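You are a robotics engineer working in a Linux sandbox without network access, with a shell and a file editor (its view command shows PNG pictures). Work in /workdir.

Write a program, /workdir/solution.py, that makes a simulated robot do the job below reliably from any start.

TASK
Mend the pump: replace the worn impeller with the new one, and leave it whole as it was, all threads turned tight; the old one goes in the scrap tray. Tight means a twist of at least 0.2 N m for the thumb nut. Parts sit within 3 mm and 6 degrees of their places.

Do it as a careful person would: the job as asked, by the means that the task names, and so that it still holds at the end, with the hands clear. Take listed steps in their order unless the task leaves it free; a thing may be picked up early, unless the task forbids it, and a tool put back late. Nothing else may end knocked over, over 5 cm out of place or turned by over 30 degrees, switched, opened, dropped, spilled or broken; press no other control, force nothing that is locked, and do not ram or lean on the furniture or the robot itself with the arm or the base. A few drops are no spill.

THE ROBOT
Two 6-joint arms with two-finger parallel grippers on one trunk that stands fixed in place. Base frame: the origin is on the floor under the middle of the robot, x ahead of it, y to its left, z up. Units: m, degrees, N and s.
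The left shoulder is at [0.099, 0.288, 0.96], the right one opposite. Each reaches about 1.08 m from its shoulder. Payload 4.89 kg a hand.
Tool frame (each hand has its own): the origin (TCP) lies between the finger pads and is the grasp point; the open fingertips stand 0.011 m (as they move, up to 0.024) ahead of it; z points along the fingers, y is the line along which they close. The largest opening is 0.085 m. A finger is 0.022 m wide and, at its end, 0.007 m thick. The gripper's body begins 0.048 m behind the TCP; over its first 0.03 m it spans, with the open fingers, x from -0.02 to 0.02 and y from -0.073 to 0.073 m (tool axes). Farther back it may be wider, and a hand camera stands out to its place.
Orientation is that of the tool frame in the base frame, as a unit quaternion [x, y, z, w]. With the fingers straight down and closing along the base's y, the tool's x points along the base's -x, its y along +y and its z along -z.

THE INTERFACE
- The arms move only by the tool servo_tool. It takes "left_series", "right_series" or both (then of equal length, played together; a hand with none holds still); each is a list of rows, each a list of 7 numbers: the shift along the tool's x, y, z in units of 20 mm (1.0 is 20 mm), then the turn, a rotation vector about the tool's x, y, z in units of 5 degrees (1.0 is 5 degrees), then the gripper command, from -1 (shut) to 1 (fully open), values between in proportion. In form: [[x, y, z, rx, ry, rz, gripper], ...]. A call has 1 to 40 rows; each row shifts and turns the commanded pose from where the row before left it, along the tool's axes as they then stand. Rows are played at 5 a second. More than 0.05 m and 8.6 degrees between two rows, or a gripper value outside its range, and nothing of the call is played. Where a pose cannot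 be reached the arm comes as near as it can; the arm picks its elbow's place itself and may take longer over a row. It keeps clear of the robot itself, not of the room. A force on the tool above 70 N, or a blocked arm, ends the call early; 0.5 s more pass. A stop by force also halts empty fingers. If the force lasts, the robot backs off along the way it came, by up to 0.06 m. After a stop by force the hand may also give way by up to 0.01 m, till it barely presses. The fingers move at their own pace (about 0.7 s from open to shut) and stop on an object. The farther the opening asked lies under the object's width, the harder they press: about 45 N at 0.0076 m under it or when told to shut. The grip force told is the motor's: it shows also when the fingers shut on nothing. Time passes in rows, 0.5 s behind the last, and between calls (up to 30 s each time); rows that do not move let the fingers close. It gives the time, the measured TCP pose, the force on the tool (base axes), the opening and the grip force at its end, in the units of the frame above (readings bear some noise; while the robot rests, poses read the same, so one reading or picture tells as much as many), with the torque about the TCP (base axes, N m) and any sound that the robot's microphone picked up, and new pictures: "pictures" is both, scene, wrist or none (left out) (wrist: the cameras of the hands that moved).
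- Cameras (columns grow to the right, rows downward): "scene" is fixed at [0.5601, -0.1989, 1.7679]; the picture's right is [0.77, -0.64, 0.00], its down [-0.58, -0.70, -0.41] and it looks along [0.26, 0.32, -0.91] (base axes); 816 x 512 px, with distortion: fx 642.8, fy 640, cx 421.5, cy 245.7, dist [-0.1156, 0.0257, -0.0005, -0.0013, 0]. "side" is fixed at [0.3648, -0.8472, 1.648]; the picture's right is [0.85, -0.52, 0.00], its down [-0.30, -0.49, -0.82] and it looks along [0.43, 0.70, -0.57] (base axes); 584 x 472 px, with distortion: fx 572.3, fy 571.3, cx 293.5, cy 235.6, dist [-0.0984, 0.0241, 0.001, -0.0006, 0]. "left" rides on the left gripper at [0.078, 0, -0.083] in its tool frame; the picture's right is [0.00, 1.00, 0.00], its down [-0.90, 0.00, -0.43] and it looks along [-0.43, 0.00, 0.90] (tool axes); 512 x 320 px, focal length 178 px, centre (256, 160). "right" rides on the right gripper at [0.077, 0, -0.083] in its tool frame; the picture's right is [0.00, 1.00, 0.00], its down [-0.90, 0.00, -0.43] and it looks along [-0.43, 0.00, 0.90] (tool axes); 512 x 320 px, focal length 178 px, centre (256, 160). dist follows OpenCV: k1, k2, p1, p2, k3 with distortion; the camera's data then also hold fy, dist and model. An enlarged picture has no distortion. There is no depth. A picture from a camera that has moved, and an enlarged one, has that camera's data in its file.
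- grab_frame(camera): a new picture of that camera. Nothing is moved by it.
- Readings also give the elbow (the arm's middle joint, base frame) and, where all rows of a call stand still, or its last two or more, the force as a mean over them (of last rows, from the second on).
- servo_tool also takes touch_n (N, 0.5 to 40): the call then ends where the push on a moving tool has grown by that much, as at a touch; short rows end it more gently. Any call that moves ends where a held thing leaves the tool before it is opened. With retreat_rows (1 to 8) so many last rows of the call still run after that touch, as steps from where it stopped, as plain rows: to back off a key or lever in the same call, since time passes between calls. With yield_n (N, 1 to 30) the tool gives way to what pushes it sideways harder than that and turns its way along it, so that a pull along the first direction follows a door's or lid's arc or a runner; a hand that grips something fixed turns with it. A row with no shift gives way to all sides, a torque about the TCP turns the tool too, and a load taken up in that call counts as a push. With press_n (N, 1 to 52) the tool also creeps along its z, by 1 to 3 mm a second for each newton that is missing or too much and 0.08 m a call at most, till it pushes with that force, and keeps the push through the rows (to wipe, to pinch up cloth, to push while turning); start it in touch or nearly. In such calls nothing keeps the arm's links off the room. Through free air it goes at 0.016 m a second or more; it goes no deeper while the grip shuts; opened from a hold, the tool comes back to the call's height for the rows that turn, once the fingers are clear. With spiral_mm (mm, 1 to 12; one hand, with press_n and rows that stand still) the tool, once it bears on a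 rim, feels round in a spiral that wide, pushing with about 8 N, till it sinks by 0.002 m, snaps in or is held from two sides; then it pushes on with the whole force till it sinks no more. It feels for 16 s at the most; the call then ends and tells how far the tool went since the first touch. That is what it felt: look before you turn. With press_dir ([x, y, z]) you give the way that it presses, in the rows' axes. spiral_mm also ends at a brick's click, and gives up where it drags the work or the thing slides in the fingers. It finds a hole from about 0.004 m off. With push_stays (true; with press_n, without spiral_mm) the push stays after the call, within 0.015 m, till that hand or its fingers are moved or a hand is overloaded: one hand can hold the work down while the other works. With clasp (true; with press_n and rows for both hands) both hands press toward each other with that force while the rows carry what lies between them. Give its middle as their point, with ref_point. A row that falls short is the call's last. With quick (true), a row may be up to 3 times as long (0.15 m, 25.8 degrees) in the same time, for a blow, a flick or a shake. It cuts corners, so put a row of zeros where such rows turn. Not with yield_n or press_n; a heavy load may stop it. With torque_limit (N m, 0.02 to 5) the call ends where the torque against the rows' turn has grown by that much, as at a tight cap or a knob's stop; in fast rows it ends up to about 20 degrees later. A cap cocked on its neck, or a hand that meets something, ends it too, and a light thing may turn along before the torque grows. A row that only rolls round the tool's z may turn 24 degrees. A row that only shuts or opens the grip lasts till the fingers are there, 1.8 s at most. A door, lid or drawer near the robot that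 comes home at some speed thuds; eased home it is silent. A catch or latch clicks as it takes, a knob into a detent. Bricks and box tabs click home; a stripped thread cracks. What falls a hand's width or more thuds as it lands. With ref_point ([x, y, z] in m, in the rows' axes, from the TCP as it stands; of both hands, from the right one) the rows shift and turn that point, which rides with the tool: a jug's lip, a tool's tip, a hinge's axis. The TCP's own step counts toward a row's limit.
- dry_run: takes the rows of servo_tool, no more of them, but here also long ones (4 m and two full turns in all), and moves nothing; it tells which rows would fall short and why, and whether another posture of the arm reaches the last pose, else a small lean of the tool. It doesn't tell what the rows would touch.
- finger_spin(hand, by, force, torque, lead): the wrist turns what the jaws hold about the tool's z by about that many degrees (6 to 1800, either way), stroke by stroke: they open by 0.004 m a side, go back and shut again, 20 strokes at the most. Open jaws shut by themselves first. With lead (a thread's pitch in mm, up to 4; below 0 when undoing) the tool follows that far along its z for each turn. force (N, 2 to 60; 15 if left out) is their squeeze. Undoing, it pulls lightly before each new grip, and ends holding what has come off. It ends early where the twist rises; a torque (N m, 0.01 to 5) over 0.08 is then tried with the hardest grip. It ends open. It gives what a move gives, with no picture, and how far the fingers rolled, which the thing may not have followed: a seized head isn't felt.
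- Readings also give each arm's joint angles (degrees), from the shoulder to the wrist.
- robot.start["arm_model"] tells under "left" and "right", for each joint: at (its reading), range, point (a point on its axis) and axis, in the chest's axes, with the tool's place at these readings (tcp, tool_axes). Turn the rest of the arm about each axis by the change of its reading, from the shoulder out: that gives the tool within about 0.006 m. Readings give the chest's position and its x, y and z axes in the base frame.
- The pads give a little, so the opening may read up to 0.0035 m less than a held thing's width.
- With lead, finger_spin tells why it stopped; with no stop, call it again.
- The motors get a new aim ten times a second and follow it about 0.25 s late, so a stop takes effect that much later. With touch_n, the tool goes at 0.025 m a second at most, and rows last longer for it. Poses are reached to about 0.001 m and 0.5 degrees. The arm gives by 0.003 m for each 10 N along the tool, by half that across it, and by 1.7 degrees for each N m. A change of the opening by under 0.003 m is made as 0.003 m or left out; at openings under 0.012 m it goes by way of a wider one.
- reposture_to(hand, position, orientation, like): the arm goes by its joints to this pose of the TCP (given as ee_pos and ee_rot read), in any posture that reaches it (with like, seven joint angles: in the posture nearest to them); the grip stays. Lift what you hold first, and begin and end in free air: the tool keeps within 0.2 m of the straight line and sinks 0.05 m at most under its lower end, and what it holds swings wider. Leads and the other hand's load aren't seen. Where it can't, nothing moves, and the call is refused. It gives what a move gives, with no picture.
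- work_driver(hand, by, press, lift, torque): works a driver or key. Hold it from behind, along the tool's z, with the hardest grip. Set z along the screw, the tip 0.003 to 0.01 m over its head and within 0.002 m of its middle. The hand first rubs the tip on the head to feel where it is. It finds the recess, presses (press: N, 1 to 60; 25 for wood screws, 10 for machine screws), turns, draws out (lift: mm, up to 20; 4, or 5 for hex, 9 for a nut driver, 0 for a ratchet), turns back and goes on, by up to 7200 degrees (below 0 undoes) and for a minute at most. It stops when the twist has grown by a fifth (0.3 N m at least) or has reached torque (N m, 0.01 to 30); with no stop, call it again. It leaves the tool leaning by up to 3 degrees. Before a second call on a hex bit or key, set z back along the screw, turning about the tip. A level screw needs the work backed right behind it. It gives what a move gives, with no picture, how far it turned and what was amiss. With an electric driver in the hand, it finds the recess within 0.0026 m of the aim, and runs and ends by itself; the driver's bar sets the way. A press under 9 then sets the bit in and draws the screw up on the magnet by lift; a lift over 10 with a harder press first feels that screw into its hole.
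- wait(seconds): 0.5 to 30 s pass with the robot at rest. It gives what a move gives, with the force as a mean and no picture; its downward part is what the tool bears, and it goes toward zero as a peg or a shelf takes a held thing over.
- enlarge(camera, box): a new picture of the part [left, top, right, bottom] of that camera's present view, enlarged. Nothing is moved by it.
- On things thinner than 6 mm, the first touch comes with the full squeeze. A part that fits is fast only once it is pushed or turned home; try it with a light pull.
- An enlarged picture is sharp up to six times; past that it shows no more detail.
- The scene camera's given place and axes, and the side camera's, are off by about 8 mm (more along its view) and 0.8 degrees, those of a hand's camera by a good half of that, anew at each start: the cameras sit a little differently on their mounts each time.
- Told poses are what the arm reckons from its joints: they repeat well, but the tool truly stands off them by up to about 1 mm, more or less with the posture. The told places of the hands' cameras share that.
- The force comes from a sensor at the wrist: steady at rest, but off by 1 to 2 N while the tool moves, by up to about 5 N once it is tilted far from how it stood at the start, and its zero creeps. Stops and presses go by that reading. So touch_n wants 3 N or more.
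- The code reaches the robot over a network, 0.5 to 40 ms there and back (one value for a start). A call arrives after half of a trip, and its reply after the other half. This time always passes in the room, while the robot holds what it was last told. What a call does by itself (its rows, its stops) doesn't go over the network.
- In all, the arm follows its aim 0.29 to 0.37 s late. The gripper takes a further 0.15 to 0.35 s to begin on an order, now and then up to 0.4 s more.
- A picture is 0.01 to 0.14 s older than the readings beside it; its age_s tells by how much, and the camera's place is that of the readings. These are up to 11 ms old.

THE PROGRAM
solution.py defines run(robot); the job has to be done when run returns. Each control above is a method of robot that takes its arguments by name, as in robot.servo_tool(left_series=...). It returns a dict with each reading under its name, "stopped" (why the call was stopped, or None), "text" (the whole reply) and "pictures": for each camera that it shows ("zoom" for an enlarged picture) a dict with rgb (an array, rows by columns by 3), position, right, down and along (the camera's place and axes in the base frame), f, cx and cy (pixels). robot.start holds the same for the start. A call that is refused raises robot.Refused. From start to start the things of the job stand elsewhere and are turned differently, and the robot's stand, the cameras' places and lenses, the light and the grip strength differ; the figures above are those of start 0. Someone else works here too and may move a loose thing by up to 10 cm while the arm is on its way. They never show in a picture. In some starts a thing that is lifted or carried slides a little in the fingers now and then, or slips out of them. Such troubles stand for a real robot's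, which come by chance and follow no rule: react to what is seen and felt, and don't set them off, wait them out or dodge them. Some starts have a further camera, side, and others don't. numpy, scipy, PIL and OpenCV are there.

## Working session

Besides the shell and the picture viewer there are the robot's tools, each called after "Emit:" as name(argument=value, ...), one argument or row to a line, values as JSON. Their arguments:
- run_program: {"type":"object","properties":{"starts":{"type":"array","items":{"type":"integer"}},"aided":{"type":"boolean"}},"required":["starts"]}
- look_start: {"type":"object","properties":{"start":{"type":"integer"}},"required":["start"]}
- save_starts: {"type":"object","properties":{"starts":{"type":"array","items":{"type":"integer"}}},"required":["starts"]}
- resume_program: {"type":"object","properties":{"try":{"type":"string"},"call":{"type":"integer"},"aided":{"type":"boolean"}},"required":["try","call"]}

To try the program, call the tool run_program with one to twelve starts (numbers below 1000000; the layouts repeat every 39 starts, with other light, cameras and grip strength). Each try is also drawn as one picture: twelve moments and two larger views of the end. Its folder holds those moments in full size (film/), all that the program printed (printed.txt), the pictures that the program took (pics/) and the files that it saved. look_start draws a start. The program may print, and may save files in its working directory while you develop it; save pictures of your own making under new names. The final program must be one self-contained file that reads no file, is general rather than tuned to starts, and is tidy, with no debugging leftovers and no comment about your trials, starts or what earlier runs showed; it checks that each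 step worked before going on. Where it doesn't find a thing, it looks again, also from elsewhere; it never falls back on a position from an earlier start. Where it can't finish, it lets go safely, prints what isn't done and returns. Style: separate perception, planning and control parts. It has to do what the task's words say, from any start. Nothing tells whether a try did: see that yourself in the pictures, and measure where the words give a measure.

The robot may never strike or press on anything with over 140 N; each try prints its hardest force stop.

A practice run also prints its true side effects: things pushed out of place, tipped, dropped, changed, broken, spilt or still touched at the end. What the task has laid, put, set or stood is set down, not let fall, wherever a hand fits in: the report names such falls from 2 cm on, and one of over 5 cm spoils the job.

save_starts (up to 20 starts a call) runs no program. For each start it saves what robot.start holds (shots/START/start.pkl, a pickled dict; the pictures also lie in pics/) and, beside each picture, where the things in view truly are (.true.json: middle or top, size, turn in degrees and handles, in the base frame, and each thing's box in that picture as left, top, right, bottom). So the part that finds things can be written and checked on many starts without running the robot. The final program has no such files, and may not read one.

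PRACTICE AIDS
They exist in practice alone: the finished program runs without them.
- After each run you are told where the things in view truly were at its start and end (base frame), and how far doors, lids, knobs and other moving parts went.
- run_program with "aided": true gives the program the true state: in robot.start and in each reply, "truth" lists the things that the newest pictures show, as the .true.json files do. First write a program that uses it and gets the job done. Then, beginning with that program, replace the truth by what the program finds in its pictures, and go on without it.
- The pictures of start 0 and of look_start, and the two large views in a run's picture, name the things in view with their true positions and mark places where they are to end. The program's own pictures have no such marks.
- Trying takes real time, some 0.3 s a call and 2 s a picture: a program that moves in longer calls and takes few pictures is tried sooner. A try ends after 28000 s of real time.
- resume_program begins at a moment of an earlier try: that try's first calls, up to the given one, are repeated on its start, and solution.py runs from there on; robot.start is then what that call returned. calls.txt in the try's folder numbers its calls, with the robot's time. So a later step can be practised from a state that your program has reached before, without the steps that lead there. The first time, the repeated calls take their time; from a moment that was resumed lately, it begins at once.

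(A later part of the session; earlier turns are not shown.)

```bash
cd /workdir; cat src/b_perception.py
```

```text
# ======================================================================================
# Perception
# ======================================================================================

# How far a fit may go from its guess in x, y, z and in its turns about them.
STANDING = np.array([0.02, 0.02, 0.0002, 0.02, 0.02, 10])
UNSURE_HEIGHT = np.array([0.02, 0.02, 0.02, 0.02, 0.02, 10])
LOOSE = np.array([0.01, 0.01, 0.01, 10, 10, 10])
IN_FINGERS = np.array([0.003, 0.0005, 0.003, 0.3, 4, 5])
MOUNT_PLAY = np.array([0.005, 0.005, 0.007, 0.6, 0.6, 0.6])
FIXED = np.full(6, 1e-6)
GOOD_FIT = 0.5   # the share of a thing's edges that a picture has to bear out


def camera_pose(picture):
    matrix = pose(picture["position"])
    axes = np.array([picture["right"], picture["down"], picture["along"]]).T
    matrix[:3, :3] = Rotation.from_matrix(axes).as_matrix()
    return matrix


def sample(image, pixels):
    pixels = pixels.astype(np.float32)
    return cv2.remap(image, pixels[..., 0], pixels[..., 1], cv2.INTER_LINEAR, borderMode=cv2.BORDER_REPLICATE)


def hidden_by_solids(solids, points, eye):
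    """Which points have one of these upright cylinders between them and the eye."""
    start, way = points[:, None], (eye - points)[:, None]
    rise = np.maximum(way[..., 2], 1e-6)
    enter = np.maximum((solids[:, 3] + 0.3 * MM - start[..., 2]) / rise, 0)
    leave = (solids[:, 4] - 0.3 * MM - start[..., 2]) / rise
    to_axis = solids[:, :2] - start[..., :2]
    nearest = (to_axis * way[..., :2]).sum(-1) / ((way[..., :2] ** 2).sum(-1) + 1e-12)
    nearest = np.minimum(np.maximum(nearest, enter), leave)
    miss = norm(to_axis - nearest[..., None] * way[..., :2], axis=-1)
    return ((leave > enter) & (miss < solids[:, 2] - 0.4 * MM)).any(1)


def hidden_by_fingers(gap, points, eye):
    """Which points have the gripper between them and the eye; all in the tool's frame."""
    hidden = np.zeros(len(points), bool)
    for x in np.linspace(-12, 12, 7) * MM:
        share = (x - points[:, 0]) / (eye[0] - points[:, 0] + 1e-9)
        _, y, z = (points + share[:, None] * (eye - points)).T
        back = finger_tip(gap) + MM - z
        at_finger = (abs(y) > gap / 2 - MM) & (abs(y) < gap / 2 + 10 * MM + 0.7 * back)
        hidden |= (share > 0) & (share < 1) & (back > 0) & (at_finger | (z < -0.04))
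    return hidden


class View:
    """A picture with the pose of its camera and, for a hand's camera, of the fingers in front of it."""

    def __init__(self, picture, frame, tool=None, gap=None):
        self.frame, self.tool, self.gap = frame, tool, gap
        self.load = None   # the shape and pose of a thing that the fingers hold
        self.focal = np.array([picture["f"], picture.get("fy", picture["f"])])
        self.centre = np.array([picture["cx"], picture["cy"]]) - 0.5
        self.distortion = picture.get("dist")
        self.image = cv2.GaussianBlur(np.asarray(picture["rgb"], np.float32), (0, 0), 0.8)
        self.size = np.array(self.image.shape[1::-1])
        self.faintest = max(2.5 * np.median(norm(np.diff(self.image, axis=1), axis=2)), 1.0)

    def project(self, points, mount=None):
        """Pixels of these points; mount is a trial change of the camera's pose in its own axes."""
        local = apply(inv(self.frame if mount is None else self.frame @ mount), points)
        xy = np.clip(local[..., :2] / np.maximum(local[..., 2:], 1e-3), -5, 5)
        if self.distortion is not None:
            k1, k2, p1, p2, k3 = self.distortion
            x, y = xy[..., 0], xy[..., 1]
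            r2 = np.minimum(x * x + y * y, 2.0)
            radial = 1 + r2 * (k1 + r2 * (k2 + r2 * k3))
            xy = np.stack([x * radial + 2 * p1 * x * y + p2 * (r2 + 2 * x * x),
                           y * radial + 2 * p2 * x * y + p1 * (r2 + 2 * y * y)], -1)
        return xy * self.focal + self.centre

    def holds(self, pixels):
        return ((pixels > 2) & (pixels < self.size - 3)).all(-1)

    def grain(self, point):
        """The size of a pixel at this point."""
        return norm(point - self.frame[:3, 3]) / self.focal[0]

    def sees(self, points):
        """Which points lie in the picture and are not behind the hand or its load."""
        seen = self.holds(self.project(points))
        eye = self.frame[:3, 3]
        if self.tool is not None:
            seen &= ~hidden_by_fingers(self.gap, apply(inv(self.tool), points), apply(inv(self.tool), eye))
        if self.load is not None:
            shape, place = self.load
            seen &= ~hidden_by_solids(shape.solids, apply(inv(place), points), apply(inv(place), eye))
        return seen

    def from_above(self, xs, ys, z, cell):
        """The picture laid onto the level plane at height z (rows along x), and where it is valid."""
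        grid = np.stack([*np.meshgrid(xs, ys, indexing="ij"), np.full((len(xs), len(ys)), z)], -1)
        pixels = self.project(grid)
        blur = 0.4 * cell / self.grain(grid.mean((0, 1)))
        image = cv2.GaussianBlur(self.image, (0, 0), blur) if blur > 0.5 else self.image
        return sample(image, pixels), self.holds(pixels)


def edge_field(image, valid):
    """Per cell, the doubled direction of the edge as a vector whose length is about 1 on clear edges."""
    logs = np.log(image + 15)
    along_x, along_y = cv2.Sobel(logs, -1, 0, 1) / 8, cv2.Sobel(logs, -1, 1, 0) / 8
    energy = (along_x ** 2 + along_y ** 2).sum(2)
    field = np.dstack([(along_y ** 2 - along_x ** 2).sum(2), -2 * (along_x * along_y).sum(2)])
    return (field * (valid / (energy + 0.06 ** 2))[..., None]).astype(np.float32)


def candidates(view, shape, guess, reach, swing, count):
    """Upright poses within reach and swing of the guess where the shape's edges match best."""
    cell = max(view.grain(guess[:3, 3]), min(reach / 20, shape.radius / 18), shape.radius / 40, reach / 400)
    pad, span = int(shape.radius / cell) + 2, int(reach / cell) + 1
    xs, ys = guess[:2, 3, None] + cell * np.arange(-span - pad, span + pad + 1)
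    levels = np.round(shape.points[:, 2] / (2 * MM)) * 2 * MM
    fields = {z: edge_field(*view.from_above(xs, ys, guess[2, 3] + z, cell)) for z in np.unique(levels)}
    swing = min(swing, shape.period / 2)
    steps = int(np.ceil(np.radians(swing) * shape.radius / (1.4 * cell)))
    yaws = yaw_of(guess) + np.arange(-steps, steps + 1) * swing / max(steps, 1)
    best = np.full((2 * span + 1,) * 2, -np.inf)
    best_yaw = np.zeros_like(best)
    for yaw in yaws:
        cells = np.round(apply(upright(yaw=yaw), shape.points)[:, :2] / cell).astype(int) + pad
        doubled = np.radians(2 * (shape.headings + yaw))
        score = 0
        for z, field in fields.items():
            kernel = np.zeros((2 * pad + 1, 2 * pad + 1, 2), np.float32)
            np.add.at(kernel, tuple(cells[levels == z].T), np.c_[np.cos(doubled), np.sin(doubled)][levels == z])
            score = score + cv2.matchTemplate(field, kernel, cv2.TM_CCORR)
        best_yaw[score > best] = yaw
        best = np.maximum(best, score)
    found = []
    for _ in range(count):
        i, j = np.unravel_index(best.argmax(), best.shape)
        if best[i, j] > 0:
            found.append(upright((xs[i + pad], ys[j + pad], guess[2, 3]), best_yaw[i, j]))
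        best[max(i - 4, 0):i + 5, max(j - 4, 0):j + 5] = -np.inf
    return found, cell


@dataclass
class Match:
    """Edge points of a shape, paired with the edges that a view shows near them."""
    view: View
    points: np.ndarray
    pixels: np.ndarray
    normals: np.ndarray
    weights: np.ndarray
    share: float


def match(view, shape, place, window):
    """Look across each visible edge of the shape, window pixels either way, for an edge in the picture."""
    world = apply(place, shape.points)
    seen = view.sees(world) & ~hidden_by_solids(shape.solids, shape.points, apply(inv(place), view.frame[:3, 3]))
    pixels = view.project(world)
    tangents = view.project(apply(place, shape.points + 1e-5 * shape.tangents)) - pixels
    tangents /= norm(tangents, axis=1, keepdims=True) + 1e-12
    normals = tangents[:, ::-1] * [-1, 1]
    steps = np.arange(-window - 1.5, window + 1.6, 0.5)
    line = pixels[:, None] + steps[:, None] * normals[:, None]
    before, after = sample(view.image, line - tangents[:, None]), sample(view.image, line + tangents[:, None])
    profile = (before + 2 * sample(view.image, line) + after) / 4
    slope = norm(profile[:, 2:] - profile[:, :-2], axis=2)
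    sideways = norm(after - before, axis=2)[:, 2:-2] / 2
    left, peak, right = slope[:, :-2], slope[:, 1:-1], slope[:, 2:]
    offset = steps[2:-2] + 0.25 * (left - right) / np.minimum(left - 2 * peak + right, -1e-6)
    is_edge = (peak > left) & (peak >= right) & (peak > view.faintest) & (sideways < 0.5 * peak)
    strength = peak / (peak + 3 * view.faintest)
    rows = np.arange(len(pixels))
    choice = np.where(is_edge, strength * np.exp(-1.1 * np.minimum(offset / window, 9) ** 2), 0).argmax(1)
    offset, kept = offset[rows, choice], seen & is_edge[rows, choice]
    borne_out = kept & (abs(offset) < max(1.0, 0.35 * MM / view.grain(place[:3, 3])))
    return Match(view, shape.points[kept], (pixels + offset[:, None] * normals)[kept], normals[kept],
                 strength[rows, choice][kept], borne_out.sum() / max(seen.sum(), 0.3 * len(seen)))


def adjust(matches, guess, play, change, tolerance):
    """Robust least squares for a change of the thing's pose (and, with 12 numbers, of the camera's mount)."""
    def errors(values):
        place = nudged(guess, values[:6])
        mount = pose(values[6:9], values[9:]) if len(values) > 6 else None
        return np.concatenate([((m.view.project(apply(place, m.points), mount) - m.pixels) * m.normals).sum(1)
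                               for m in matches])

    strengths = np.concatenate([m.weights for m in matches])
    units = np.tile([1e-5, 1e-5, 1e-5, 0.01, 0.01, 0.01], len(play) // 6)
    for _ in range(4):
        error = errors(change)
        slopes = np.array([(errors(change + step) - error) / step.sum() for step in np.diag(units)]).T * play
        weights = strengths / (1 + (error / tolerance) ** 2) / (4 * tolerance) ** 2
        normal = slopes.T @ (slopes * weights[:, None]) + np.eye(len(play))
        change = change - play * np.linalg.solve(normal, slopes.T @ (weights * error) + change / play)
    return change


def fit(view, shape, guess, play, doubt):
    """The pose near the guess, which is off by about doubt, that fits the picture, and how well it does."""
    change = np.zeros(6)
    if not shape.period:
        play = np.r_[play[:5], FIXED[5]]
    for window in np.geomspace(max(doubt / view.grain(guess[:3, 3]), 2.0), 1.5, 8):
        found = match(view, shape, nudged(guess, change), window)
        change = adjust([found], guess, play, change, max(0.3, window / 4))
    place = nudged(guess, change)
    return place, match(view, shape, place, 2.5).share


def has_colour(view, shape, place):
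    if shape.face is None:
        return True
    colours = sample(view.image, view.project(apply(place, shape.face))[None])[0]
    return shape.redness[0] < np.median(np.log((colours[:, 0] + 8) / (colours[:, 1] + 8))) < shape.redness[1]


def find(view, shape, guess, reach, swing=180, play=STANDING, allowed=lambda place: True, count=5):
    """The pose of the shape within reach of the guess, or None if the view does not show it."""
    starts, cell = candidates(view, shape, guess, reach, swing, count)
    best, best_share = None, GOOD_FIT
    for start in starts:
        place, share = fit(view, shape, start, play, 1.2 * cell)
        if share > best_share and allowed(place) and has_colour(view, shape, place):
            best, best_share = place, share
    return best


def calibrate(views, shape, places, guess, play):
    """The thing's pose and the correction of the camera's mount that fit all views at once.

    places holds the pose that each view gives on its own. The views are corrected in place.
    """
    play = np.r_[play, MOUNT_PLAY]
    matches = [match(view, shape, place, 2) for view, place in zip(views, places)]
    change = np.zeros(12)
    for tolerance in (20, 5, 1):
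        change = adjust(matches, guess, play, change, tolerance)
    told = [view.frame for view in views]
    for window in (4, 2, 1.5, 1.5):
        mount = pose(change[6:9], change[9:])
        for view, frame in zip(views, told):
            view.frame = frame @ mount
        matches = [match(view, shape, nudged(guess, change[:6]), window) for view in views]
        for view, frame in zip(views, told):
            view.frame = frame
        change = adjust(matches, guess, play, change, max(0.3, window / 4))
    return nudged(guess, change[:6]), pose(change[6:9], change[9:]), np.mean([m.share for m in matches])


def find_in_fingers(view, shape, hold):
    """The pose of a held thing in the tool's frame, allowing for its having slid or swung between the pads."""
    pinch = pose((0, 0, finger_tip(shape.width) - 6 * MM))
    best, best_share = fit(view, shape, hold, IN_FINGERS, 2 * MM)
    best_share += 0.06
    for x, z, swing in product((-8, -4, 0, 4, 8), (-4, 0, 4, 8), (-24, -16, -8, 0, 8, 16, 24)):
        slid = pinch @ pose((x * MM, 0, z * MM), (0, swing, 0)) @ inv(pinch) @ hold
        place, share = fit(view, shape, slid, 2 * IN_FINGERS, 3 * MM)
        if share > best_share:
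            best, best_share = place, share
    return best if best_share > GOOD_FIT else None


class FixedCamera:
    def __init__(self, robot, name):
        self.robot, self.name = robot, name
        self.correction = np.eye(4)

    def view(self):
        picture = self.robot.grab_frame(camera=self.name)["pictures"][self.name]
        return View(picture, self.correction @ camera_pose(picture))


class HandCamera:
    """A hand's camera. Its told pose is corrected for the play of its mount and the bias of the arm's readings."""

    def __init__(self, robot, arm):
        self.robot, self.arm = robot, arm
        self.lens = robot.grab_frame(camera=arm.side)["pictures"][arm.side]
        self.in_tool = inv(arm.tool) @ camera_pose(self.lens)
        self.mount, self.bias = np.eye(4), np.eye(4)

    def view(self, shape=None, place=None, margin=0.0):
        """The whole picture, or an enlarged one round a shape at a pose."""
        if shape is None:
            picture = self.robot.grab_frame(camera=self.arm.side)["pictures"][self.arm.side]
        else:
            picture = self.robot.enlarge(camera=self.arm.side, box=self._box(shape, place, margin))["pictures"]["zoom"]
        view = View(picture, self.bias @ camera_pose(picture) @ self.mount, self.arm.tool, self.arm.gap)
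        if self.arm.load is not None and self.arm.load.shape is not shape:
            view.load = self.arm.load.shape, self.arm.tool @ self.arm.hold
        return view

    def view_of_load(self):
        """An enlarged view of the held thing, in the tool's frame."""
        view = self.view(self.arm.load.shape, self.arm.tool @ self.arm.hold, 10 * MM)
        view.frame, view.tool = self.in_tool @ self.mount, np.eye(4)
        return view

    def _box(self, shape, place, margin):
        whole = View(self.lens, self.arm.tool @ self.in_tool @ self.mount)
        pixels = whole.project(apply(place, shape.points))
        wanted = np.ptp(pixels, axis=0) + 2 * margin / whole.grain(place[:3, 3])
        size = whole.size * np.clip((wanted / whole.size).max(), 1 / 6, 1)
        corner = np.clip((pixels.min(0) + pixels.max(0) - size) / 2, 0, whole.size - size)
        return [int(round(value)) for value in (*corner, *(corner + size))]

    def learn_bias(self, views):
        """From views all round the tool's axis, part the camera's fixed offset from the readings' bias."""
        terms = np.vstack([np.c_[view.tool[:3, :3], np.eye(3)[:, :2]] for view in views])
        offsets = np.concatenate([view.frame[:3, 3] - view.tool[:3, 3] for view in views])
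        solution = np.linalg.lstsq(terms, offsets, rcond=None)[0]
        turns = Rotation.from_matrix([(inv(view.tool) @ view.frame)[:3, :3] for view in views])
        self.in_tool = pose(solution[:3], np.degrees(turns.mean().as_rotvec()))
        self.bias = pose((-solution[3], -solution[4], 0))
        for view in views:
            view.frame = self.bias @ view.frame


class Bench:
    """A map of the bench top: where it is bare, and where things stand that are no part of the job."""

    CELL = 0.005

    def __init__(self, view, pump, things):
        self.height = pump[2, 3]
        self.xs = pump[0, 3] + np.arange(-0.5, 0.5, self.CELL)
        self.ys = np.arange(-0.9, 0.9, self.CELL)
        self.cells = np.stack(np.meshgrid(self.xs, self.ys, indexing="ij"), -1)
        image, valid = view.from_above(self.xs, self.ys, self.height, self.CELL)
        red, green, blue = np.log(image + 8).transpose(2, 0, 1)
        colour = np.dstack([red - green, blue - green, green])
        round_pump = valid & (abs(norm(self.cells - pump[:2, 3], axis=2) - 0.18) < 0.05)
        alike = valid & (abs(colour - np.median(colour[round_pump], 0)) < [0.11, 0.16, 0.5]).all(2)
        alike = cv2.morphologyEx(alike.astype(np.uint8), cv2.MORPH_OPEN, np.ones((3, 3), np.uint8))
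        _, labels = cv2.connectedComponents(alike, connectivity=4)
        bare = labels == np.bincount(labels[round_pump & (labels > 0)]).argmax()
        self.top = cv2.fillConvexPoly(np.zeros_like(alike), cv2.convexHull(cv2.findNonZero(bare.astype(np.uint8))), 1)
        for thing in things:
            near = norm(self.cells - thing.place[:2, 3], axis=2) < thing.shape.radius + 0.03
            bare |= near & (self.top > 0)
        bare = cv2.morphologyEx(bare.astype(np.uint8), cv2.MORPH_CLOSE, np.ones((3, 3), np.uint8))
        self.room = cv2.distanceTransform(bare, cv2.DIST_L2, 5) * self.CELL
        strange = cv2.morphologyEx(self.top & (1 - bare), cv2.MORPH_OPEN, np.ones((5, 5), np.uint8))
        rim = self.cells[(strange > 0) & (cv2.erode(strange, np.ones((3, 3), np.uint8)) == 0)][::2]
        self.strangers = np.c_[rim, np.full(len(rim), self.CELL), np.full(len(rim), self.height + 0.12)]

    def carries(self, place):
        """Whether the pose lies over the bench top."""
        nearest = abs(self.xs - place[0, 3]).argmin(), abs(self.ys - place[1, 3]).argmin()
        return bool(self.top[nearest])
```

```bash
cd /workdir; cat src/c_planning.py; cat src/d_control.py
```

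```text
# ======================================================================================
# Planning
# ======================================================================================

TILTS = (0, 10, -10, 18, -18, 26, -26, 34, -34)   # of the hand about its closing line
MAX_TWIST = 168                                   # of the wrist's last joint, either way
SPARE_OPENING = 16 * MM
HOVER = 0.06


@dataclass(eq=False)
class Thing:
    """A thing of the job: where it was last seen or left, and where it sits in the pump."""
    name: str
    shape: Shape
    place: np.ndarray
    seat: np.ndarray = None

    def over_seat(self, highest=10 * MM):
        return (self.seat is not None and apart(self.place, self.seat) < 4 * MM
                and -4 * MM < self.place[2, 3] - self.seat[2, 3] < highest)


def hand_pose(position, yaw, tilt=0.0):
    """Fingers down, the camera behind them as seen along the yaw, their tips tilted forward."""
    return upright(position, yaw) @ pose(turn=(0, 180 - tilt, 0))


class Reach:
    """Where one arm can put its hand."""

    LINKS, WRIST_ASIDE, WRIST_AHEAD, HAND = 0.817, 0.134, 0.1, 0.242
    EASY_RANGE = 0.87

    def __init__(self, start, side):
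        first_joint = np.array(start["arm_model"][side]["point"][0])
        self.shoulder = np.array(start["chest position"]) + first_joint @ np.array(start["chest axes"])
        self.sense = 1 if side == "left" else -1

    def bearing(self, position):
        x, y = position[:2] - self.shoulder[:2]
        return np.degrees(np.arctan2(y, x))

    def plane(self, tool):
        """The bearing of the upright plane in which the arm's links lie."""
        wrist = apply(tool, (0, 0, -self.HAND))
        aside = np.arcsin(min(self.WRIST_ASIDE / norm(wrist[:2] - self.shoulder[:2]), 1))
        return self.bearing(wrist) + self.sense * np.degrees(aside)

    def twist(self, tool):
        return wrapped(yaw_of(tool) - self.plane(tool))

    def twisted(self, position, twist):
        """The upright hand pose at this position with the wrist's last joint at this angle."""
        return hand_pose(position, self.plane(hand_pose(position, 0)) + twist)

    def slack(self, tool):
        """How much shorter than the straight arm the links stand."""
        in_plane = upright(yaw=-self.plane(tool)) @ pose(-self.shoulder) @ tool
        wrist = apply(in_plane, (0, 0, -self.HAND))[[0, 2]]
        ahead = np.array([-in_plane[2, 2], in_plane[0, 2]])
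        return self.LINKS - norm(wrist - self.WRIST_AHEAD * ahead / norm(ahead))

    def allows(self, tool):
        return min(self.slack(tool), self.slack(raised(tool, 0.03))) > 7 * MM and abs(self.twist(tool)) < MAX_TWIST

    def drawn_in(self, tool):
        """The pose, moved toward the shoulder as far as it takes to reach it."""
        tool = tool.copy()
        inward = self.shoulder[:2] - tool[:2, 3]
        for _ in range(500):
            if self.slack(tool) > 6 * MM:
                break
            tool[:2, 3] += inward / norm(inward) * MM
        return tool

    def way(self, start, goal, step, turn=8.0):
        """Poses from start to goal, in even steps, turning the way round that the wrist allows."""
        swing = self.twist(goal) - self.twist(start) + self.plane(goal) - self.plane(start)
        rest = turn_of(inv(start) @ upright(yaw=-swing) @ goal)
        shift = goal[:3, 3] - start[:3, 3]
        count = int(max(norm(shift) / step, (abs(swing) + norm(rest)) / turn) + 0.999) or 1
        return [nudged(start @ pose(turn=share * rest), np.r_[share * shift, 0, 0, share * swing])
                for share in np.arange(count + 1) / count]


def hand_points(gap):
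    """Points on the outside of the gripper and its camera, in the tool's frame."""
    tip, half = finger_tip(gap) / MM, gap / MM / 2
    slabs = [(tip, -11, 11, half + 8), (tip - 20, -11, 11, half + 11), (tip - 40, -18, 18, half + 21),
             (-48, -20, 20, 73), (-78, -40, 40, 73), (-62, 58, 100, 22), (-100, -50, 100, 45), (-240, -60, 60, 60)]
    return np.array([(x, y, z) for z, x0, x1, y1 in slabs
                     for x in np.linspace(x0, x1, int((x1 - x0) / 14) + 2)
                     for y in np.linspace(-y1, y1, int(y1 / 7) + 2)]) * MM


def bulk_points(shape):
    """Points round the undersides of a shape's solids."""
    angles = np.radians(np.arange(0, 360, 30))
    return np.array([(x + radius * np.cos(angle), y + radius * np.sin(angle), bottom)
                     for x, y, radius, bottom, _ in shape.solids for angle in angles])


def posts(things):
    """The things as upright cylinders: rows of x, y, radius and the height of the top."""
    rows = [np.zeros((0, 4))]
    for thing in things:
        tops = apply(thing.place, thing.shape.solids[:, [0, 1, 4]])
        rows.append(np.c_[tops[:, :2], thing.shape.solids[:, 2], tops[:, 2]])
    return np.vstack(rows)


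def clearance(points, obstacles):
    obstacles = obstacles[norm(obstacles[:, :2] - points[:, :2].mean(0), axis=1) < 0.22]
    beside = norm(points[:, None, :2] - obstacles[:, :2], axis=2) - obstacles[:, 2]
    return np.maximum(beside, points[:, None, 2] - obstacles[:, 3]).min(initial=1.0)


def travel_height(way, body, obstacles, floor, margin=0.018):
    """The lowest height of the TCP at which the body, given in the tool's frame, passes over everything."""
    height = -np.inf
    for tool in way:
        points = apply(raised(tool, -tool[2, 3]), body)
        near = norm(points[:, None, :2] - obstacles[:, :2], axis=2) < obstacles[:, 2] + margin
        height = max(height, (np.where(near, obstacles[:, 3], floor) - points[:, None, 2]).max())
    return height + margin


def awkwardness(reach, tool, body, obstacles):
    """A cost of this hand pose: infinite out of reach, high where the hand comes close to something."""
    if not reach.allows(tool):
        return np.inf
    crowding = max(0.0, 0.015 - clearance(apply(tool, body), obstacles))
    return abs(reach.twist(tool)) / 180 + 200 * crowding + 30 * max(0.0, 0.025 - reach.slack(tool))


def grip_pose(shape, yaw, tilt=0.0):
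    """The tool's pose, in the thing's frame, that pinches it on its axis with the tips at their height."""
    pad = 6 * MM
    height = shape.tip_height + pad * np.cos(np.radians(tilt)) + 11 * MM * abs(np.sin(np.radians(tilt)))
    return hand_pose((0, 0, height), yaw, tilt) @ pose((0, 0, pad - finger_tip(shape.width)))


def plan_release(reach, shape, hold, goals, obstacles):
    """Of these poses for the held thing, the one that suits the arm best, and its cost."""
    body = hand_points(shape.width + SPARE_OPENING)
    costs = [awkwardness(reach, goal @ inv(hold), body, obstacles) for goal in goals]
    return goals[int(np.argmin(costs))], min(costs)


def plan_grasp(arms, thing, tilts, obstacles, goals=None, worst=np.inf):
    """The arm and grip pose that take the thing best, and can bring it to one of the goals; or None."""
    shape = thing.shape
    body = hand_points(shape.width + SPARE_OPENING)
    best, best_cost = None, worst
    for (rank, arm), tilt, yaw in product(enumerate(arms), tilts, range(0, 360, 180 if shape is COVER else 15)):
        cost = 0.2 * rank + abs(tilt) / 12 + (0.6 if shape.period and yaw % 90 else 0)
        grip = grip_pose(shape, yaw, tilt)
        if cost < best_cost:
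            cost += awkwardness(arm.reach, thing.place @ grip, body, obstacles)
        if cost < best_cost and goals is not None:
            cost += plan_release(arm.reach, shape, inv(grip), goals, obstacles[:0])[1]
        if cost < best_cost:
            best, best_cost = (arm, grip), cost
    return best


def any_yaw(position, step=15):
    return [upright(position, yaw) for yaw in range(0, 360, step)]


def seat_poses(part):
    """The poses in which a part goes into its seat."""
    return [part.seat @ upright(yaw=yaw) for yaw in np.arange(0, 360, part.shape.period or 360)]


def free_spot(bench, shape, obstacles, reaches, near):
    """A roomy place on the bench that all these arms reach, not far from the given pose."""
    cells, room = bench.cells[::2, ::2].reshape(-1, 2), bench.room[::2, ::2].ravel()
    farthest = np.max([norm(cells - reach.shoulder[:2], axis=1) for reach in reaches], axis=0)
    usable = (room > shape.radius) & (farthest < Reach.EASY_RANGE)
    cells, room, farthest = cells[usable], room[usable], farthest[usable]
    room = np.minimum(room, (norm(cells[:, None] - obstacles[:, :2], axis=2) - obstacles[:, 2]).min(1))
    if room.max(initial=0) < shape.radius + 0.008:
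        raise Unfinished("there is no free place on the bench")
    merit = np.minimum(room - shape.radius, 0.07) - 0.08 * norm(cells - near[:2, 3], axis=1) - 0.1 * farthest
    return np.r_[cells[merit.argmax()], bench.height]


# ======================================================================================
# Control
# ======================================================================================

STROKE = 2 * MAX_TWIST
PITCH = 1 * MM
THREAD_LENGTH = 6.5 * MM
SNUG, TIGHT = 0.15, 0.3   # N m


class Arm:
    """One arm: its moves, its fingers and what they hold."""

    def __init__(self, robot, side):
        self.robot, self.side = robot, side
        self.reach = Reach(robot.start, side)
        self.load, self.hold = None, None   # the held thing and its pose in the tool's frame
        self._read(robot.start)
        self.opening = min(self.gap, 0.085)
        self.camera = HandCamera(robot, self)

    def _read(self, reply):
        self.tool = pose(reply[f"{self.side}_ee_pos"])
        self.tool[:3, :3] = Rotation.from_quat(reply[f"{self.side}_ee_rot"]).as_matrix()
        self.gap = reply[f"{self.side}_finger_gap"]
        self.lift_force = reply[f"{self.side}_wrist_force"][2]
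        self.torque = reply[f"{self.side}_ft_torque"][2]

    def _row(self, shift=(0, 0, 0), turn=(0, 0, 0)):
        return [*(float(value) / 0.02 for value in shift), *(float(value) / 5 for value in turn),
                float(self.opening) / 0.0425 - 1]

    def _rows_to(self, goal, step):
        way = self.reach.way(self.tool, goal, step)
        changes = [inv(before) @ after for before, after in zip(way, way[1:])]
        return [self._row(change[:3, 3], turn_of(change)) for change in changes]

    def _rolling_rows(self, angle, rise=0.0, pace=24.0):
        """Rows that turn the upright hand anticlockwise, seen from above, about its own axis."""
        count = int(abs(angle) / pace + 0.999) or 1
        return [self._row((0, 0, -rise / count), (0, 0, -np.clip(angle / count, -pace, pace)))] * count

    def _play(self, rows, **options):
        """Play the rows; tells why they were stopped, if they were."""
        stopped = None
        while rows and not stopped:
            reply = self.robot.servo_tool(**{f"{self.side}_series": rows[:40]}, **options)
            self._read(reply)
            rows, stopped = rows[40:], reply["stopped"]
            if self.load is not None:
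                self.load.place = self.tool @ self.hold
                if self.gap < self.load.shape.width - 5 * MM:
                    name, self.load = self.load.name, None
                    raise Setback(f"the {name} slipped out of the fingers")
        return stopped

    def move(self, goal, step=0.03):
        stopped = self._play(self._rows_to(goal, step) + [self._row()])
        if stopped or norm(self.tool[:3, 3] - goal[:3, 3]) > 0.01:
            raise Setback(f"the {self.side} hand did not get where it should ({stopped or 'out of reach'})")

    def settle(self, goal, tolerance=0.3 * MM):
        """Move, and correct until the readings agree with the goal."""
        for _ in range(4):
            if norm(self.tool[:3, 3] - goal[:3, 3]) < tolerance and norm(turn_of(inv(self.tool) @ goal)) < 0.3:
                return
            self.move(goal, 0.015)

    def feel(self, goal, step=2 * MM, force=5.0):
        """Move slowly toward the goal; tells whether something was touched on the way."""
        return bool(self._play(self._rows_to(goal, step), touch_n=force))

    def wriggle(self):
        """Press the held part down, feeling round for its hole."""
        self._play([self._row()] * 3, press_n=10, spiral_mm=3)

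    def set_fingers(self, opening):
        if opening != self.opening:
            self.opening = opening
            self._play([self._row()])

    def shut_on(self, thing):
        self.set_fingers(0.0)
        self._play([self._row()])
        if abs(self.gap - thing.shape.width) > 2.5 * MM:
            self.set_fingers(thing.shape.width + SPARE_OPENING)
            raise Setback(f"the fingers did not get hold of the {thing.name}")

    def take_up(self, thing):
        """Count the thing between the shut fingers as held."""
        self.load, self.hold = thing, inv(self.tool) @ thing.place
        self.hold[1, 3] = 0

    def release(self, spare=SPARE_OPENING):
        thing, self.load = self.load, None
        self.set_fingers(thing.shape.width + spare)

    def regrip_nut(self, nut, height, twist):
        """Let go of a nut on its stud, wind the wrist to this twist, and grip it again at this height."""
        goal = self.reach.twisted(apply(raised(nut.seat, height) @ grip_pose(NUT, 0), (0, 0, 0)), twist)
        self.set_fingers(NUT.width + 9 * MM)
        self._play(self._rolling_rows(twist - self.reach.twist(self.tool), goal[2, 3] - self.tool[2, 3]))
        self.settle(goal, 0.5 * MM)
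        self.shut_on(nut)

    def undo_stroke(self):
        """Turn the gripped nut one stroke up its thread, then pull lightly; tells whether it came free."""
        rise, pull = PITCH * STROKE / 360, 3 * MM
        height, force = self.tool[2, 3] + rise, self.lift_force
        if self._play(self._rolling_rows(STROKE, rise) + [self._row((0, 0, -pull))] + [self._row()] * 2):
            raise Setback("the nut does not turn")
        if self.tool[2, 3] - height > 0.65 * pull and force - self.lift_force < 3:
            return True
        self._play([self._row((0, 0, pull))])
        return False

    def tighten_stroke(self):
        """Turn the gripped nut one stroke down its thread, pressing lightly; tells whether it became snug."""
        rows = [self._row((0, 0, MM))] + self._rolling_rows(-STROKE, -PITCH * STROKE / 360)
        return bool(self._play(rows, torque_limit=SNUG))

    def tighten(self, angle):
        """Turn the gripped nut slowly, by this angle at most; tells the twist that it then bears."""
        unloaded = self.torque
        self._play(self._rolling_rows(-angle, 0, 4.5), torque_limit=TIGHT)
        return self.torque - unloaded
```

```bash
cd /workdir; cat src/e_job.py
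```

```text
# ======================================================================================
# The job
# ======================================================================================

USUAL_BENCH_HEIGHT = 0.73
ATTEMPTS = 6


class Workshop:
    """Both arms and all cameras, with what is known of the things: looking, taking and putting."""

    def __init__(self, robot):
        self.arms = [Arm(robot, side) for side in ("left", "right")]
        self.fixed_cameras = [FixedCamera(robot, name) for name in ("scene", "side") if name in robot.start["pictures"]]
        self.things, self.bench, self.pump = [], None, None
        self.working = None   # the arm that is out over the bench

    # ---- moving

    def obstacles(self, but=None):
        return posts(thing for thing in self.things if thing is not but)

    def travel(self, arm, goal):
        """Bring the hand, and what it holds, to the goal: up, over all that is known, and down."""
        if self.working not in (None, arm):
            self.rest(self.working)
        self.working = arm
        goal = arm.reach.drawn_in(goal)
        body = hand_points(arm.gap)
        if arm.load is not None:
            body = np.vstack([body, apply(arm.hold, bulk_points(arm.load.shape))])
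        height = travel_height(arm.reach.way(arm.tool, goal, 0.015), body, self.obstacles(arm.load), self.pump.place[2, 3])
        corners = [arm.reach.drawn_in(raised(end, height - end[2, 3])) for end in (arm.tool, goal) if end[2, 3] < height - 3 * MM]
        for corner in corners + [goal]:
            arm.move(corner, 0.04 if arm.load is None else 0.03)

    def rest(self, arm):
        """Take the hand out of the way, and out of the fixed cameras' view of the bench."""
        goal = arm.reach.twisted(arm.reach.shoulder + [0.42, 0.1 * arm.reach.sense, 0.08], 0)
        if self.pump is None:
            arm.move(goal, 0.04)
        else:
            self.travel(arm, goal)
        self.working = None

    def viewpoint(self, arm, place, height, twist=0):
        return arm.reach.twisted(place[:3, 3] + [0, 0, height], twist)

    # ---- looking

    def survey(self):
        """Find the pump, measure it and the cameras against it, and map the bench."""
        for arm in self.arms:
            self.rest(arm)
        views = [camera.view() for camera in self.fixed_cameras]
        ahead = upright((0.85, 0, USUAL_BENCH_HEIGHT))
        sightings = [find(view, WHOLE_PUMP, ahead, 0.5, play=UNSURE_HEIGHT) for view in views]
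        if all(place is None for place in sightings):
            raise Setback("the pump is not to be seen")
        self.pump = Thing("pump", WHOLE_PUMP, next(place for place in sightings if place is not None))
        self.things = [self.pump]
        self.arms.sort(key=lambda arm: norm(arm.reach.shoulder[:2] - self.pump.place[:2, 3]))
        self.measure_pump(self.arms[0])
        self.calibrate_helper(self.arms[1])
        for camera, view, place in zip(self.fixed_cameras, views, sightings):
            if place is not None:
                camera.correction = self.pump.place @ inv(place)
                view.frame = camera.correction @ view.frame
        return views[0]

    def sight_pump(self, arm, play=UNSURE_HEIGHT):
        view = arm.camera.view(WHOLE_PUMP, self.pump.place, 5 * MM)
        place = find(view, WHOLE_PUMP, self.pump.place, 0.04, 8, play + [0, 0, 0, 0.7, 0.7, 0], count=2)
        if place is None:
            raise Setback(f"the {arm.side} hand's camera does not find the pump")
        return view, place

    def measure_pump(self, arm):
        """Feel the pump's height, then look at it from all round; that also shows how the camera sits."""
        top = WHOLE_PUMP.height
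        self.travel(arm, self.viewpoint(arm, self.pump.place, top + 0.08))
        place = self.sight_pump(arm)[1]
        self.pump.place = upright(place[:3, 3], yaw_of(place))
        arm.set_fingers(0.0)
        on_top = self.viewpoint(arm, self.pump.place, top + finger_tip(0))
        arm.move(arm.reach.drawn_in(raised(on_top, 0.022)))
        if not arm.feel(raised(on_top, -0.025), force=4):
            raise Setback("the fingers did not touch the top of the pump")
        self.pump.place[2, 3] = arm.tool[2, 3] - finger_tip(0) - top
        arm.move(arm.reach.drawn_in(raised(arm.tool, 0.03)))
        arm.set_fingers(0.085)
        sightings = []
        for twist, aside in ((-150, 0.03), (-75, -0.03), (0, 0.0), (75, 0.03), (150, -0.03)):
            beside = upright(self.pump.place[:3, 3], arm.reach.bearing(self.pump.place[:3, 3])) @ pose((0, aside, 0))
            arm.move(arm.reach.drawn_in(self.viewpoint(arm, beside, top + 0.055, twist)))
            sightings.append(self.sight_pump(arm))
        views, places = zip(*sightings)
        arm.camera.learn_bias(views)
        places = [arm.camera.bias @ place for place in places]
        place, arm.camera.mount, share = calibrate(views, WHOLE_PUMP, places, self.pump.place, STANDING)
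        if share < GOOD_FIT:
            raise Setback("the views of the pump do not agree")
        self.pump.place = place

    def calibrate_helper(self, arm):
        """The other hand's camera needs less exactness: one look at the measured pump does."""
        self.travel(arm, self.viewpoint(arm, self.pump.place, WHOLE_PUMP.height + 0.07, -14 * arm.reach.sense))
        view, place = self.sight_pump(arm)
        arm.camera.mount = calibrate([view], WHOLE_PUMP, [place], self.pump.place, FIXED)[1]

    def spot(self, view, thing, reach, wrong=()):
        """Search a view for a thing that lies somewhere on the bench; tells whether it is there."""
        def allowed(place):
            others = [other.place for other in self.things if other is not thing and other.shape is not TRAY]
            return ((self.bench is None or self.bench.carries(place))
                    and all(apart(place, other) > 0.02 for other in [*others, *wrong]))

        guess = upright((*thing.place[:2, 3], self.pump.place[2, 3]), yaw_of(thing.place))
        place = find(view, thing.shape, guess, reach, play=STANDING + [0, 0, 0.004, 0, 0, 0], allowed=allowed, count=10)
        if place is not None:
            thing.place = place
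        return place is not None

    def seek(self, thing, wrong=()):
        """Find a lost thing: with the fixed cameras, then with the hands' cameras from several sides."""
        if self.working is not None and self.working.load is None:
            self.rest(self.working)
        if any(self.spot(camera.view(), thing, 0.6, wrong) for camera in self.fixed_cameras):
            return
        last = upright((*thing.place[:2, 3], self.pump.place[2, 3]))
        for (x, y), twist in (((0, 0), 0), ((0, 0.15), -90), ((0, -0.15), 90), ((-0.12, 0), 160), ((0, 0.3), 0), ((0, -0.3), 0)):
            centre = last @ pose((x, y, 0))
            arm = next((arm for arm in self.arms if arm.load is not None),
                       min(self.arms, key=lambda arm: norm(arm.reach.shoulder - centre[:3, 3])))
            self.travel(arm, self.viewpoint(arm, centre, 0.2, twist))
            if self.spot(arm.camera.view(), thing, 0.4, wrong):
                return
        raise Setback(f"the {thing.name} is not to be found")

    def sight(self, arm, thing):
        """Measure a thing with the camera of the hand that hovers over it; tells whether it is there."""
        view = arm.camera.view(thing.shape, thing.place, 0.015)
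        known_height = thing.over_seat(MM) or abs(thing.place[2, 3] - self.bench.height) < MM
        for play in [STANDING] * known_height + [UNSURE_HEIGHT]:
            place = find(view, thing.shape, upright(thing.place[:3, 3], yaw_of(thing.place)), 0.02, play=play, count=3)
            if place is not None:
                thing.place = place
                return True
        return False

    def approach(self, thing, plan):
        """Hover over a thing until it is seen where the plan has it; gives that plan."""
        wrong = []
        for _ in range(8):
            arm, grip = chosen = plan()
            if arm.load is None:
                arm.set_fingers(thing.shape.width + SPARE_OPENING)
            self.travel(arm, raised(thing.place @ grip, HOVER))
            expected = thing.place
            if self.sight(arm, thing):
                if apart(thing.place, expected) < 8 * MM and abs(wrapped(yaw_of(thing.place) - yaw_of(expected))) < 10:
                    return chosen
                continue
            print(f"The {thing.name} is not where it was; looking for it.")
            wrong.append(expected)
            if not self.spot(arm.camera.view(), thing, 0.18, wrong):
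                self.seek(thing, wrong[1:])
        raise Setback(f"the {thing.name} could not be pinned down")

    def check_hold(self, arm):
        hold = find_in_fingers(arm.camera.view_of_load(), arm.load.shape, arm.hold)
        if hold is None:
            raise Setback(f"the {arm.load.name} does not sit in the fingers as it should")
        arm.hold = hold

    # ---- taking and putting

    def reach_down(self, arm, thing, grip):
        """From hovering over a thing, bring the open fingers round it."""
        goal = thing.place @ grip
        arm.settle(raised(goal, thing.shape.height - thing.shape.tip_height + 8 * MM), 0.6 * MM)
        if arm.feel(goal, 4 * MM) and arm.tool[2, 3] > goal[2, 3] + 2 * MM:
            raise Setback(f"the fingers met something on their way to the {thing.name}")

    def lift(self, arm, thing):
        arm.take_up(thing)
        if arm.feel(raised(arm.tool, 0.024), 5 * MM, 15):
            arm.release()
            raise Setback(f"the {thing.name} does not come away")

    def take(self, thing, arms, tilts, goals=None):
        """Take a thing so that it can be brought to one of the goals, by way of the bench if need be."""
        def plan():
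            nonlocal direct
            in_pump = thing.over_seat()
            around = np.zeros((0, 4)) if in_pump else np.vstack([self.obstacles(thing), self.bench.strangers])
            chosen = plan_grasp(arms, thing, (0,) if in_pump else tilts, around, goals, worst=4)
            direct = chosen is not None
            chosen = chosen or plan_grasp(self.arms, thing, (0,) if in_pump else TILTS, around)
            if chosen is None:
                raise Unfinished(f"the {thing.name} lies out of reach")
            return chosen

        direct = False
        for _ in range(3):
            arm, grip = self.approach(thing, plan)
            self.reach_down(arm, thing, grip)
            arm.shut_on(thing)
            self.lift(arm, thing)
            if direct:
                return arm
            self.put_aside(arm, self.arms)
        raise Setback(f"no good grip on the {thing.name} was found")

    def bring_over(self, arm, goals, height):
        """Carry the held thing to this height over the handiest of the goals, and see how it is held."""
        around = np.vstack([self.obstacles(arm.load), self.bench.strangers])
        goal, cost = plan_release(arm.reach, arm.load.shape, arm.hold, goals, around)
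        if cost == np.inf:
            raise Setback(f"the {arm.load.name} cannot be brought there as it is held")
        self.travel(arm, raised(goal, height) @ inv(arm.hold))
        self.check_hold(arm)
        return goal

    def set_down(self, arm, goal):
        """Lower the held thing until it stands at the goal, and let go."""
        thing = arm.load
        arm.move(raised(goal, 8 * MM) @ inv(arm.hold), 0.015)
        if not arm.feel(raised(goal, -0.012) @ inv(arm.hold)):
            raise Setback(f"the {thing.name} found nothing to stand on")
        arm.release()
        thing.place = upright((*thing.place[:2, 3], goal[2, 3]), yaw_of(thing.place))
        self.back_off(arm)

    def back_off(self, arm):
        arm.move(raised(arm.tool, 0.03), 0.015)

    def put_aside(self, arm, arms):
        """Stand the held thing on a free place of the bench that these arms reach."""
        thing = arm.load
        spot = free_spot(self.bench, thing.shape, self.obstacles(thing), [each.reach for each in arms], thing.place)
        self.set_down(arm, self.bring_over(arm, any_yaw(spot), 0.035))

    def recover(self):
        """After a setback: stand whatever is held on the bench, and get the hand clear."""
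        arm = self.working
        if arm is None:
            return
        if arm.load is None:
            arm.set_fingers(max(arm.opening, arm.gap + 9 * MM if arm.gap > 0.01 else 0.035, 0))
        arm.move(arm.reach.drawn_in(raised(arm.tool, 0.03)), 0.01)
        if arm.load is not None:
            self.put_aside(arm, {arm, self.arms[0]})


class Repair:
    """The steps of the job, each checked and tried again if it fails."""

    def __init__(self, robot):
        self.shop = Workshop(robot)
        self.arm = self.nuts = self.cover = self.plate = self.worn = self.new = self.tray = None

    def steps(self):
        yield "find the pump, the new impeller and the tray", self.get_ready
        for nut in self.nuts:
            yield f"take off the {nut.name}", partial(self.take_off, nut)
        for part in (self.cover, self.plate):
            yield f"take off the {part.name}", partial(self.take_off, part)
        yield "put the worn impeller in the scrap tray", self.scrap
        for part in (self.new, self.plate, self.cover):
            yield f"fit the {part.name}", partial(self.fit_part, part)
        for nut in self.nuts:
            yield f"screw on the {nut.name}", partial(self.screw_on, nut)
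        for nut in reversed(self.nuts):
            yield f"tighten the {nut.name}", partial(self.tighten, nut)

    def run(self):
        for name, step in self.steps():
            for _ in range(ATTEMPTS):
                try:
                    step()
                    print(f"Done: {name}.")
                    break
                except Setback as setback:
                    print(f"Setback: {setback}.")
                    self.shop.recover()
            else:
                raise Unfinished(f"could not {name}")
        self.shop.rest(self.arm)

    def get_ready(self):
        shop = self.shop
        view = shop.survey()
        self.arm, pump = shop.arms[0], shop.pump

        def part(name, shape, y, z):
            seat = pump.place @ pose((0, y * MM, z * MM))
            return Thing(name, shape, seat, seat)

        self.nuts = [part("first nut", NUT, STUD_Y, NUT_Z), part("second nut", NUT, -STUD_Y, NUT_Z)]
        self.cover = part("cover", COVER, 0, COVER_Z)
        self.plate = part("inlet plate", PLATE, 0, PLATE_Z)
        self.worn = part("worn impeller", WORN_IMPELLER, 0, IMPELLER_Z)
        self.new = Thing("new impeller", NEW_IMPELLER, pump.place)
        self.tray = Thing("scrap tray", TRAY, pump.place)
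        for thing in (self.new, self.tray):
            if not shop.spot(view, thing, 0.7):
                shop.seek(thing)
            thing.place[2, 3] = pump.place[2, 3]
        shop.bench = Bench(view, pump.place, [pump, self.new, self.tray])
        pump.shape = PUMP_BODY
        shop.things += [*self.nuts, self.cover, self.plate, self.worn, self.new, self.tray]

    def reach_for_nut(self, nut):
        """Bring the open fingers round a nut on its stud; tells whether it is on its stud."""
        def plan():
            return self.arm, inv(nut.place) @ self.arm.reach.twisted(apply(nut.place @ grip_pose(NUT, 0), (0, 0, 0)), 0)

        if nut.over_seat():
            _, grip = self.shop.approach(nut, plan)
        if nut.over_seat():
            self.arm.set_fingers(NUT.width + 9 * MM)
            self.shop.reach_down(self.arm, nut, grip)
        return nut.over_seat()

    def take_off(self, part):
        shop, arm = self.shop, self.arm
        if part.shape is NUT and self.reach_for_nut(part):
            height = part.place[2, 3] - part.seat[2, 3]
            for _ in range(12):
                arm.regrip_nut(part, height, -MAX_TWIST)
                part.place = raised(part.seat, height) @ inv(arm.tool)
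                free = arm.undo_stroke()
                part.place = raised(part.seat, 0)
                height = min(height + PITCH * STROKE / 360, THREAD_LENGTH)
                if free:
                    break
            else:
                raise Setback(f"the {part.name} does not come off")
            part.place = arm.tool @ inv(grip_pose(NUT, 0))
            shop.lift(arm, part)
        else:
            arm = shop.take(part, shop.arms, TILTS)
        shop.put_aside(arm, {arm, self.arm})

    def in_tray(self):
        inside = apply(inv(self.tray.place), self.worn.place[:3, 3])
        return (abs(inside[:2]) < TRAY_INSIDE - 0.02).all() and abs(inside[2] - TRAY_FLOOR) < 5 * MM

    def scrap(self):
        shop, worn, tray = self.shop, self.worn, self.tray

        def goals():
            return any_yaw(tray.place[:3, 3] + [0, 0, TRAY_FLOOR])

        if self.new.seat is None:
            shop.approach(worn, lambda: plan_grasp([self.arm], worn, (0,), np.zeros((0, 4))))
            if not worn.over_seat():
                raise Setback("the worn impeller is not to be seen on its shaft")
            self.new.seat = worn.seat = upright(worn.seat[:3, 3], yaw_of(worn.place))
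        arm = shop.take(worn, shop.arms, TILTS, goals())

        def plan():
            goal, cost = plan_release(arm.reach, worn.shape, arm.hold, goals(), shop.bench.strangers)
            if cost == np.inf:
                raise Setback("the tray has moved out of this hand's reach")
            return arm, inv(tray.place) @ raised(goal, 0.02) @ inv(arm.hold)

        shop.approach(tray, plan)
        shop.set_down(arm, shop.bring_over(arm, goals(), 0.045))
        arm.move(arm.reach.drawn_in(raised(arm.tool, HOVER - 0.03)))
        if not (shop.sight(arm, worn) and self.in_tray()):
            raise Setback("the worn impeller is not seen in the tray")

    def insert(self, part, entry, rest=0.0):
        """Lower a part into its seat, from this height over it down to the height where it comes to rest."""
        shop, arm = self.shop, self.arm
        shop.take(part, [arm], (0,), seat_poses(part))
        goal = shop.bring_over(arm, seat_poses(part), entry + 0.012)
        for _ in range(3):
            if lean_of(arm.hold) > 8:
                raise Setback(f"the {part.name} has swung in the fingers")
            arm.settle(raised(goal, entry + 4 * MM) @ inv(arm.hold))
            arm.feel(raised(goal, rest - 4 * MM) @ inv(arm.hold))
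            if part.place[2, 3] > goal[2, 3] + rest + 2.5 * MM:
                arm.wriggle()
            if part.place[2, 3] < goal[2, 3] + rest + 2.5 * MM:
                arm.release(9 * MM if part.shape is NUT else SPARE_OPENING)
                part.place = raised(goal, rest)
                return
            arm.move(raised(arm.tool, goal[2, 3] + entry + 0.012 - part.place[2, 3]), 0.01)
            shop.check_hold(arm)
        raise Setback(f"the {part.name} does not go into its place")

    def check_seated(self, part):
        shop, arm = self.shop, self.arm
        shop.back_off(arm)
        shop.travel(arm, shop.viewpoint(arm, part.seat, grip_pose(part.shape, 0)[2, 3] + HOVER))
        place, share = fit(arm.camera.view(part.shape, part.place, 0.01), part.shape, part.place, LOOSE, 3 * MM)
        if share < GOOD_FIT:
            raise Setback(f"the {part.name} is not seen in its place")
        expected, part.place = part.place, place
        if norm(place[:3, 3] - expected[:3, 3]) > 2.7 * MM or norm(turn_of(inv(expected) @ place)) > 5:
            raise Setback(f"the {part.name} does not sit right")
        part.place = expected

    def fit_part(self, part):
        self.insert(part, {NEW_IMPELLER: 21 * MM, PLATE: 11 * MM, COVER: 20 * MM}[part.shape])
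        self.check_seated(part)

    def screw_on(self, nut):
        arm = self.arm
        if not self.reach_for_nut(nut):
            self.insert(nut, (STUD_TOP - NUT_Z) * MM, THREAD_LENGTH)
        height = nut.place[2, 3] - nut.seat[2, 3]
        for _ in range(10):
            arm.regrip_nut(nut, height, MAX_TWIST)
            snug = arm.tighten_stroke()
            height = max(height - PITCH * STROKE / 360, 0)
            if snug:
                break
        else:
            raise Setback(f"the {nut.name} does not get snug")
        arm.set_fingers(NUT.width + 9 * MM)
        nut.place = nut.seat
        self.check_seated(nut)

    def tighten(self, nut):
        arm = self.arm
        if not self.reach_for_nut(nut):
            raise Setback(f"the {nut.name} is not on its stud")
        for _ in range(4):
            arm.regrip_nut(nut, 0, 90)
            twist = arm.tighten(170)
            if twist > 0.9 * TIGHT:
                break
        else:
            raise Setback(f"the {nut.name} does not get tight")
        arm.set_fingers(NUT.width + 9 * MM)
        print(f"The {nut.name} bears {twist:.2f} N m.")
        self.check_seated(nut)


def run(robot):
    repair = Repair(robot)
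    try:
        repair.run()
        print("The pump is mended.")
    except (Unfinished, Setback, robot.Refused) as reason:
        print(f"The job is not finished: {reason}.")
```

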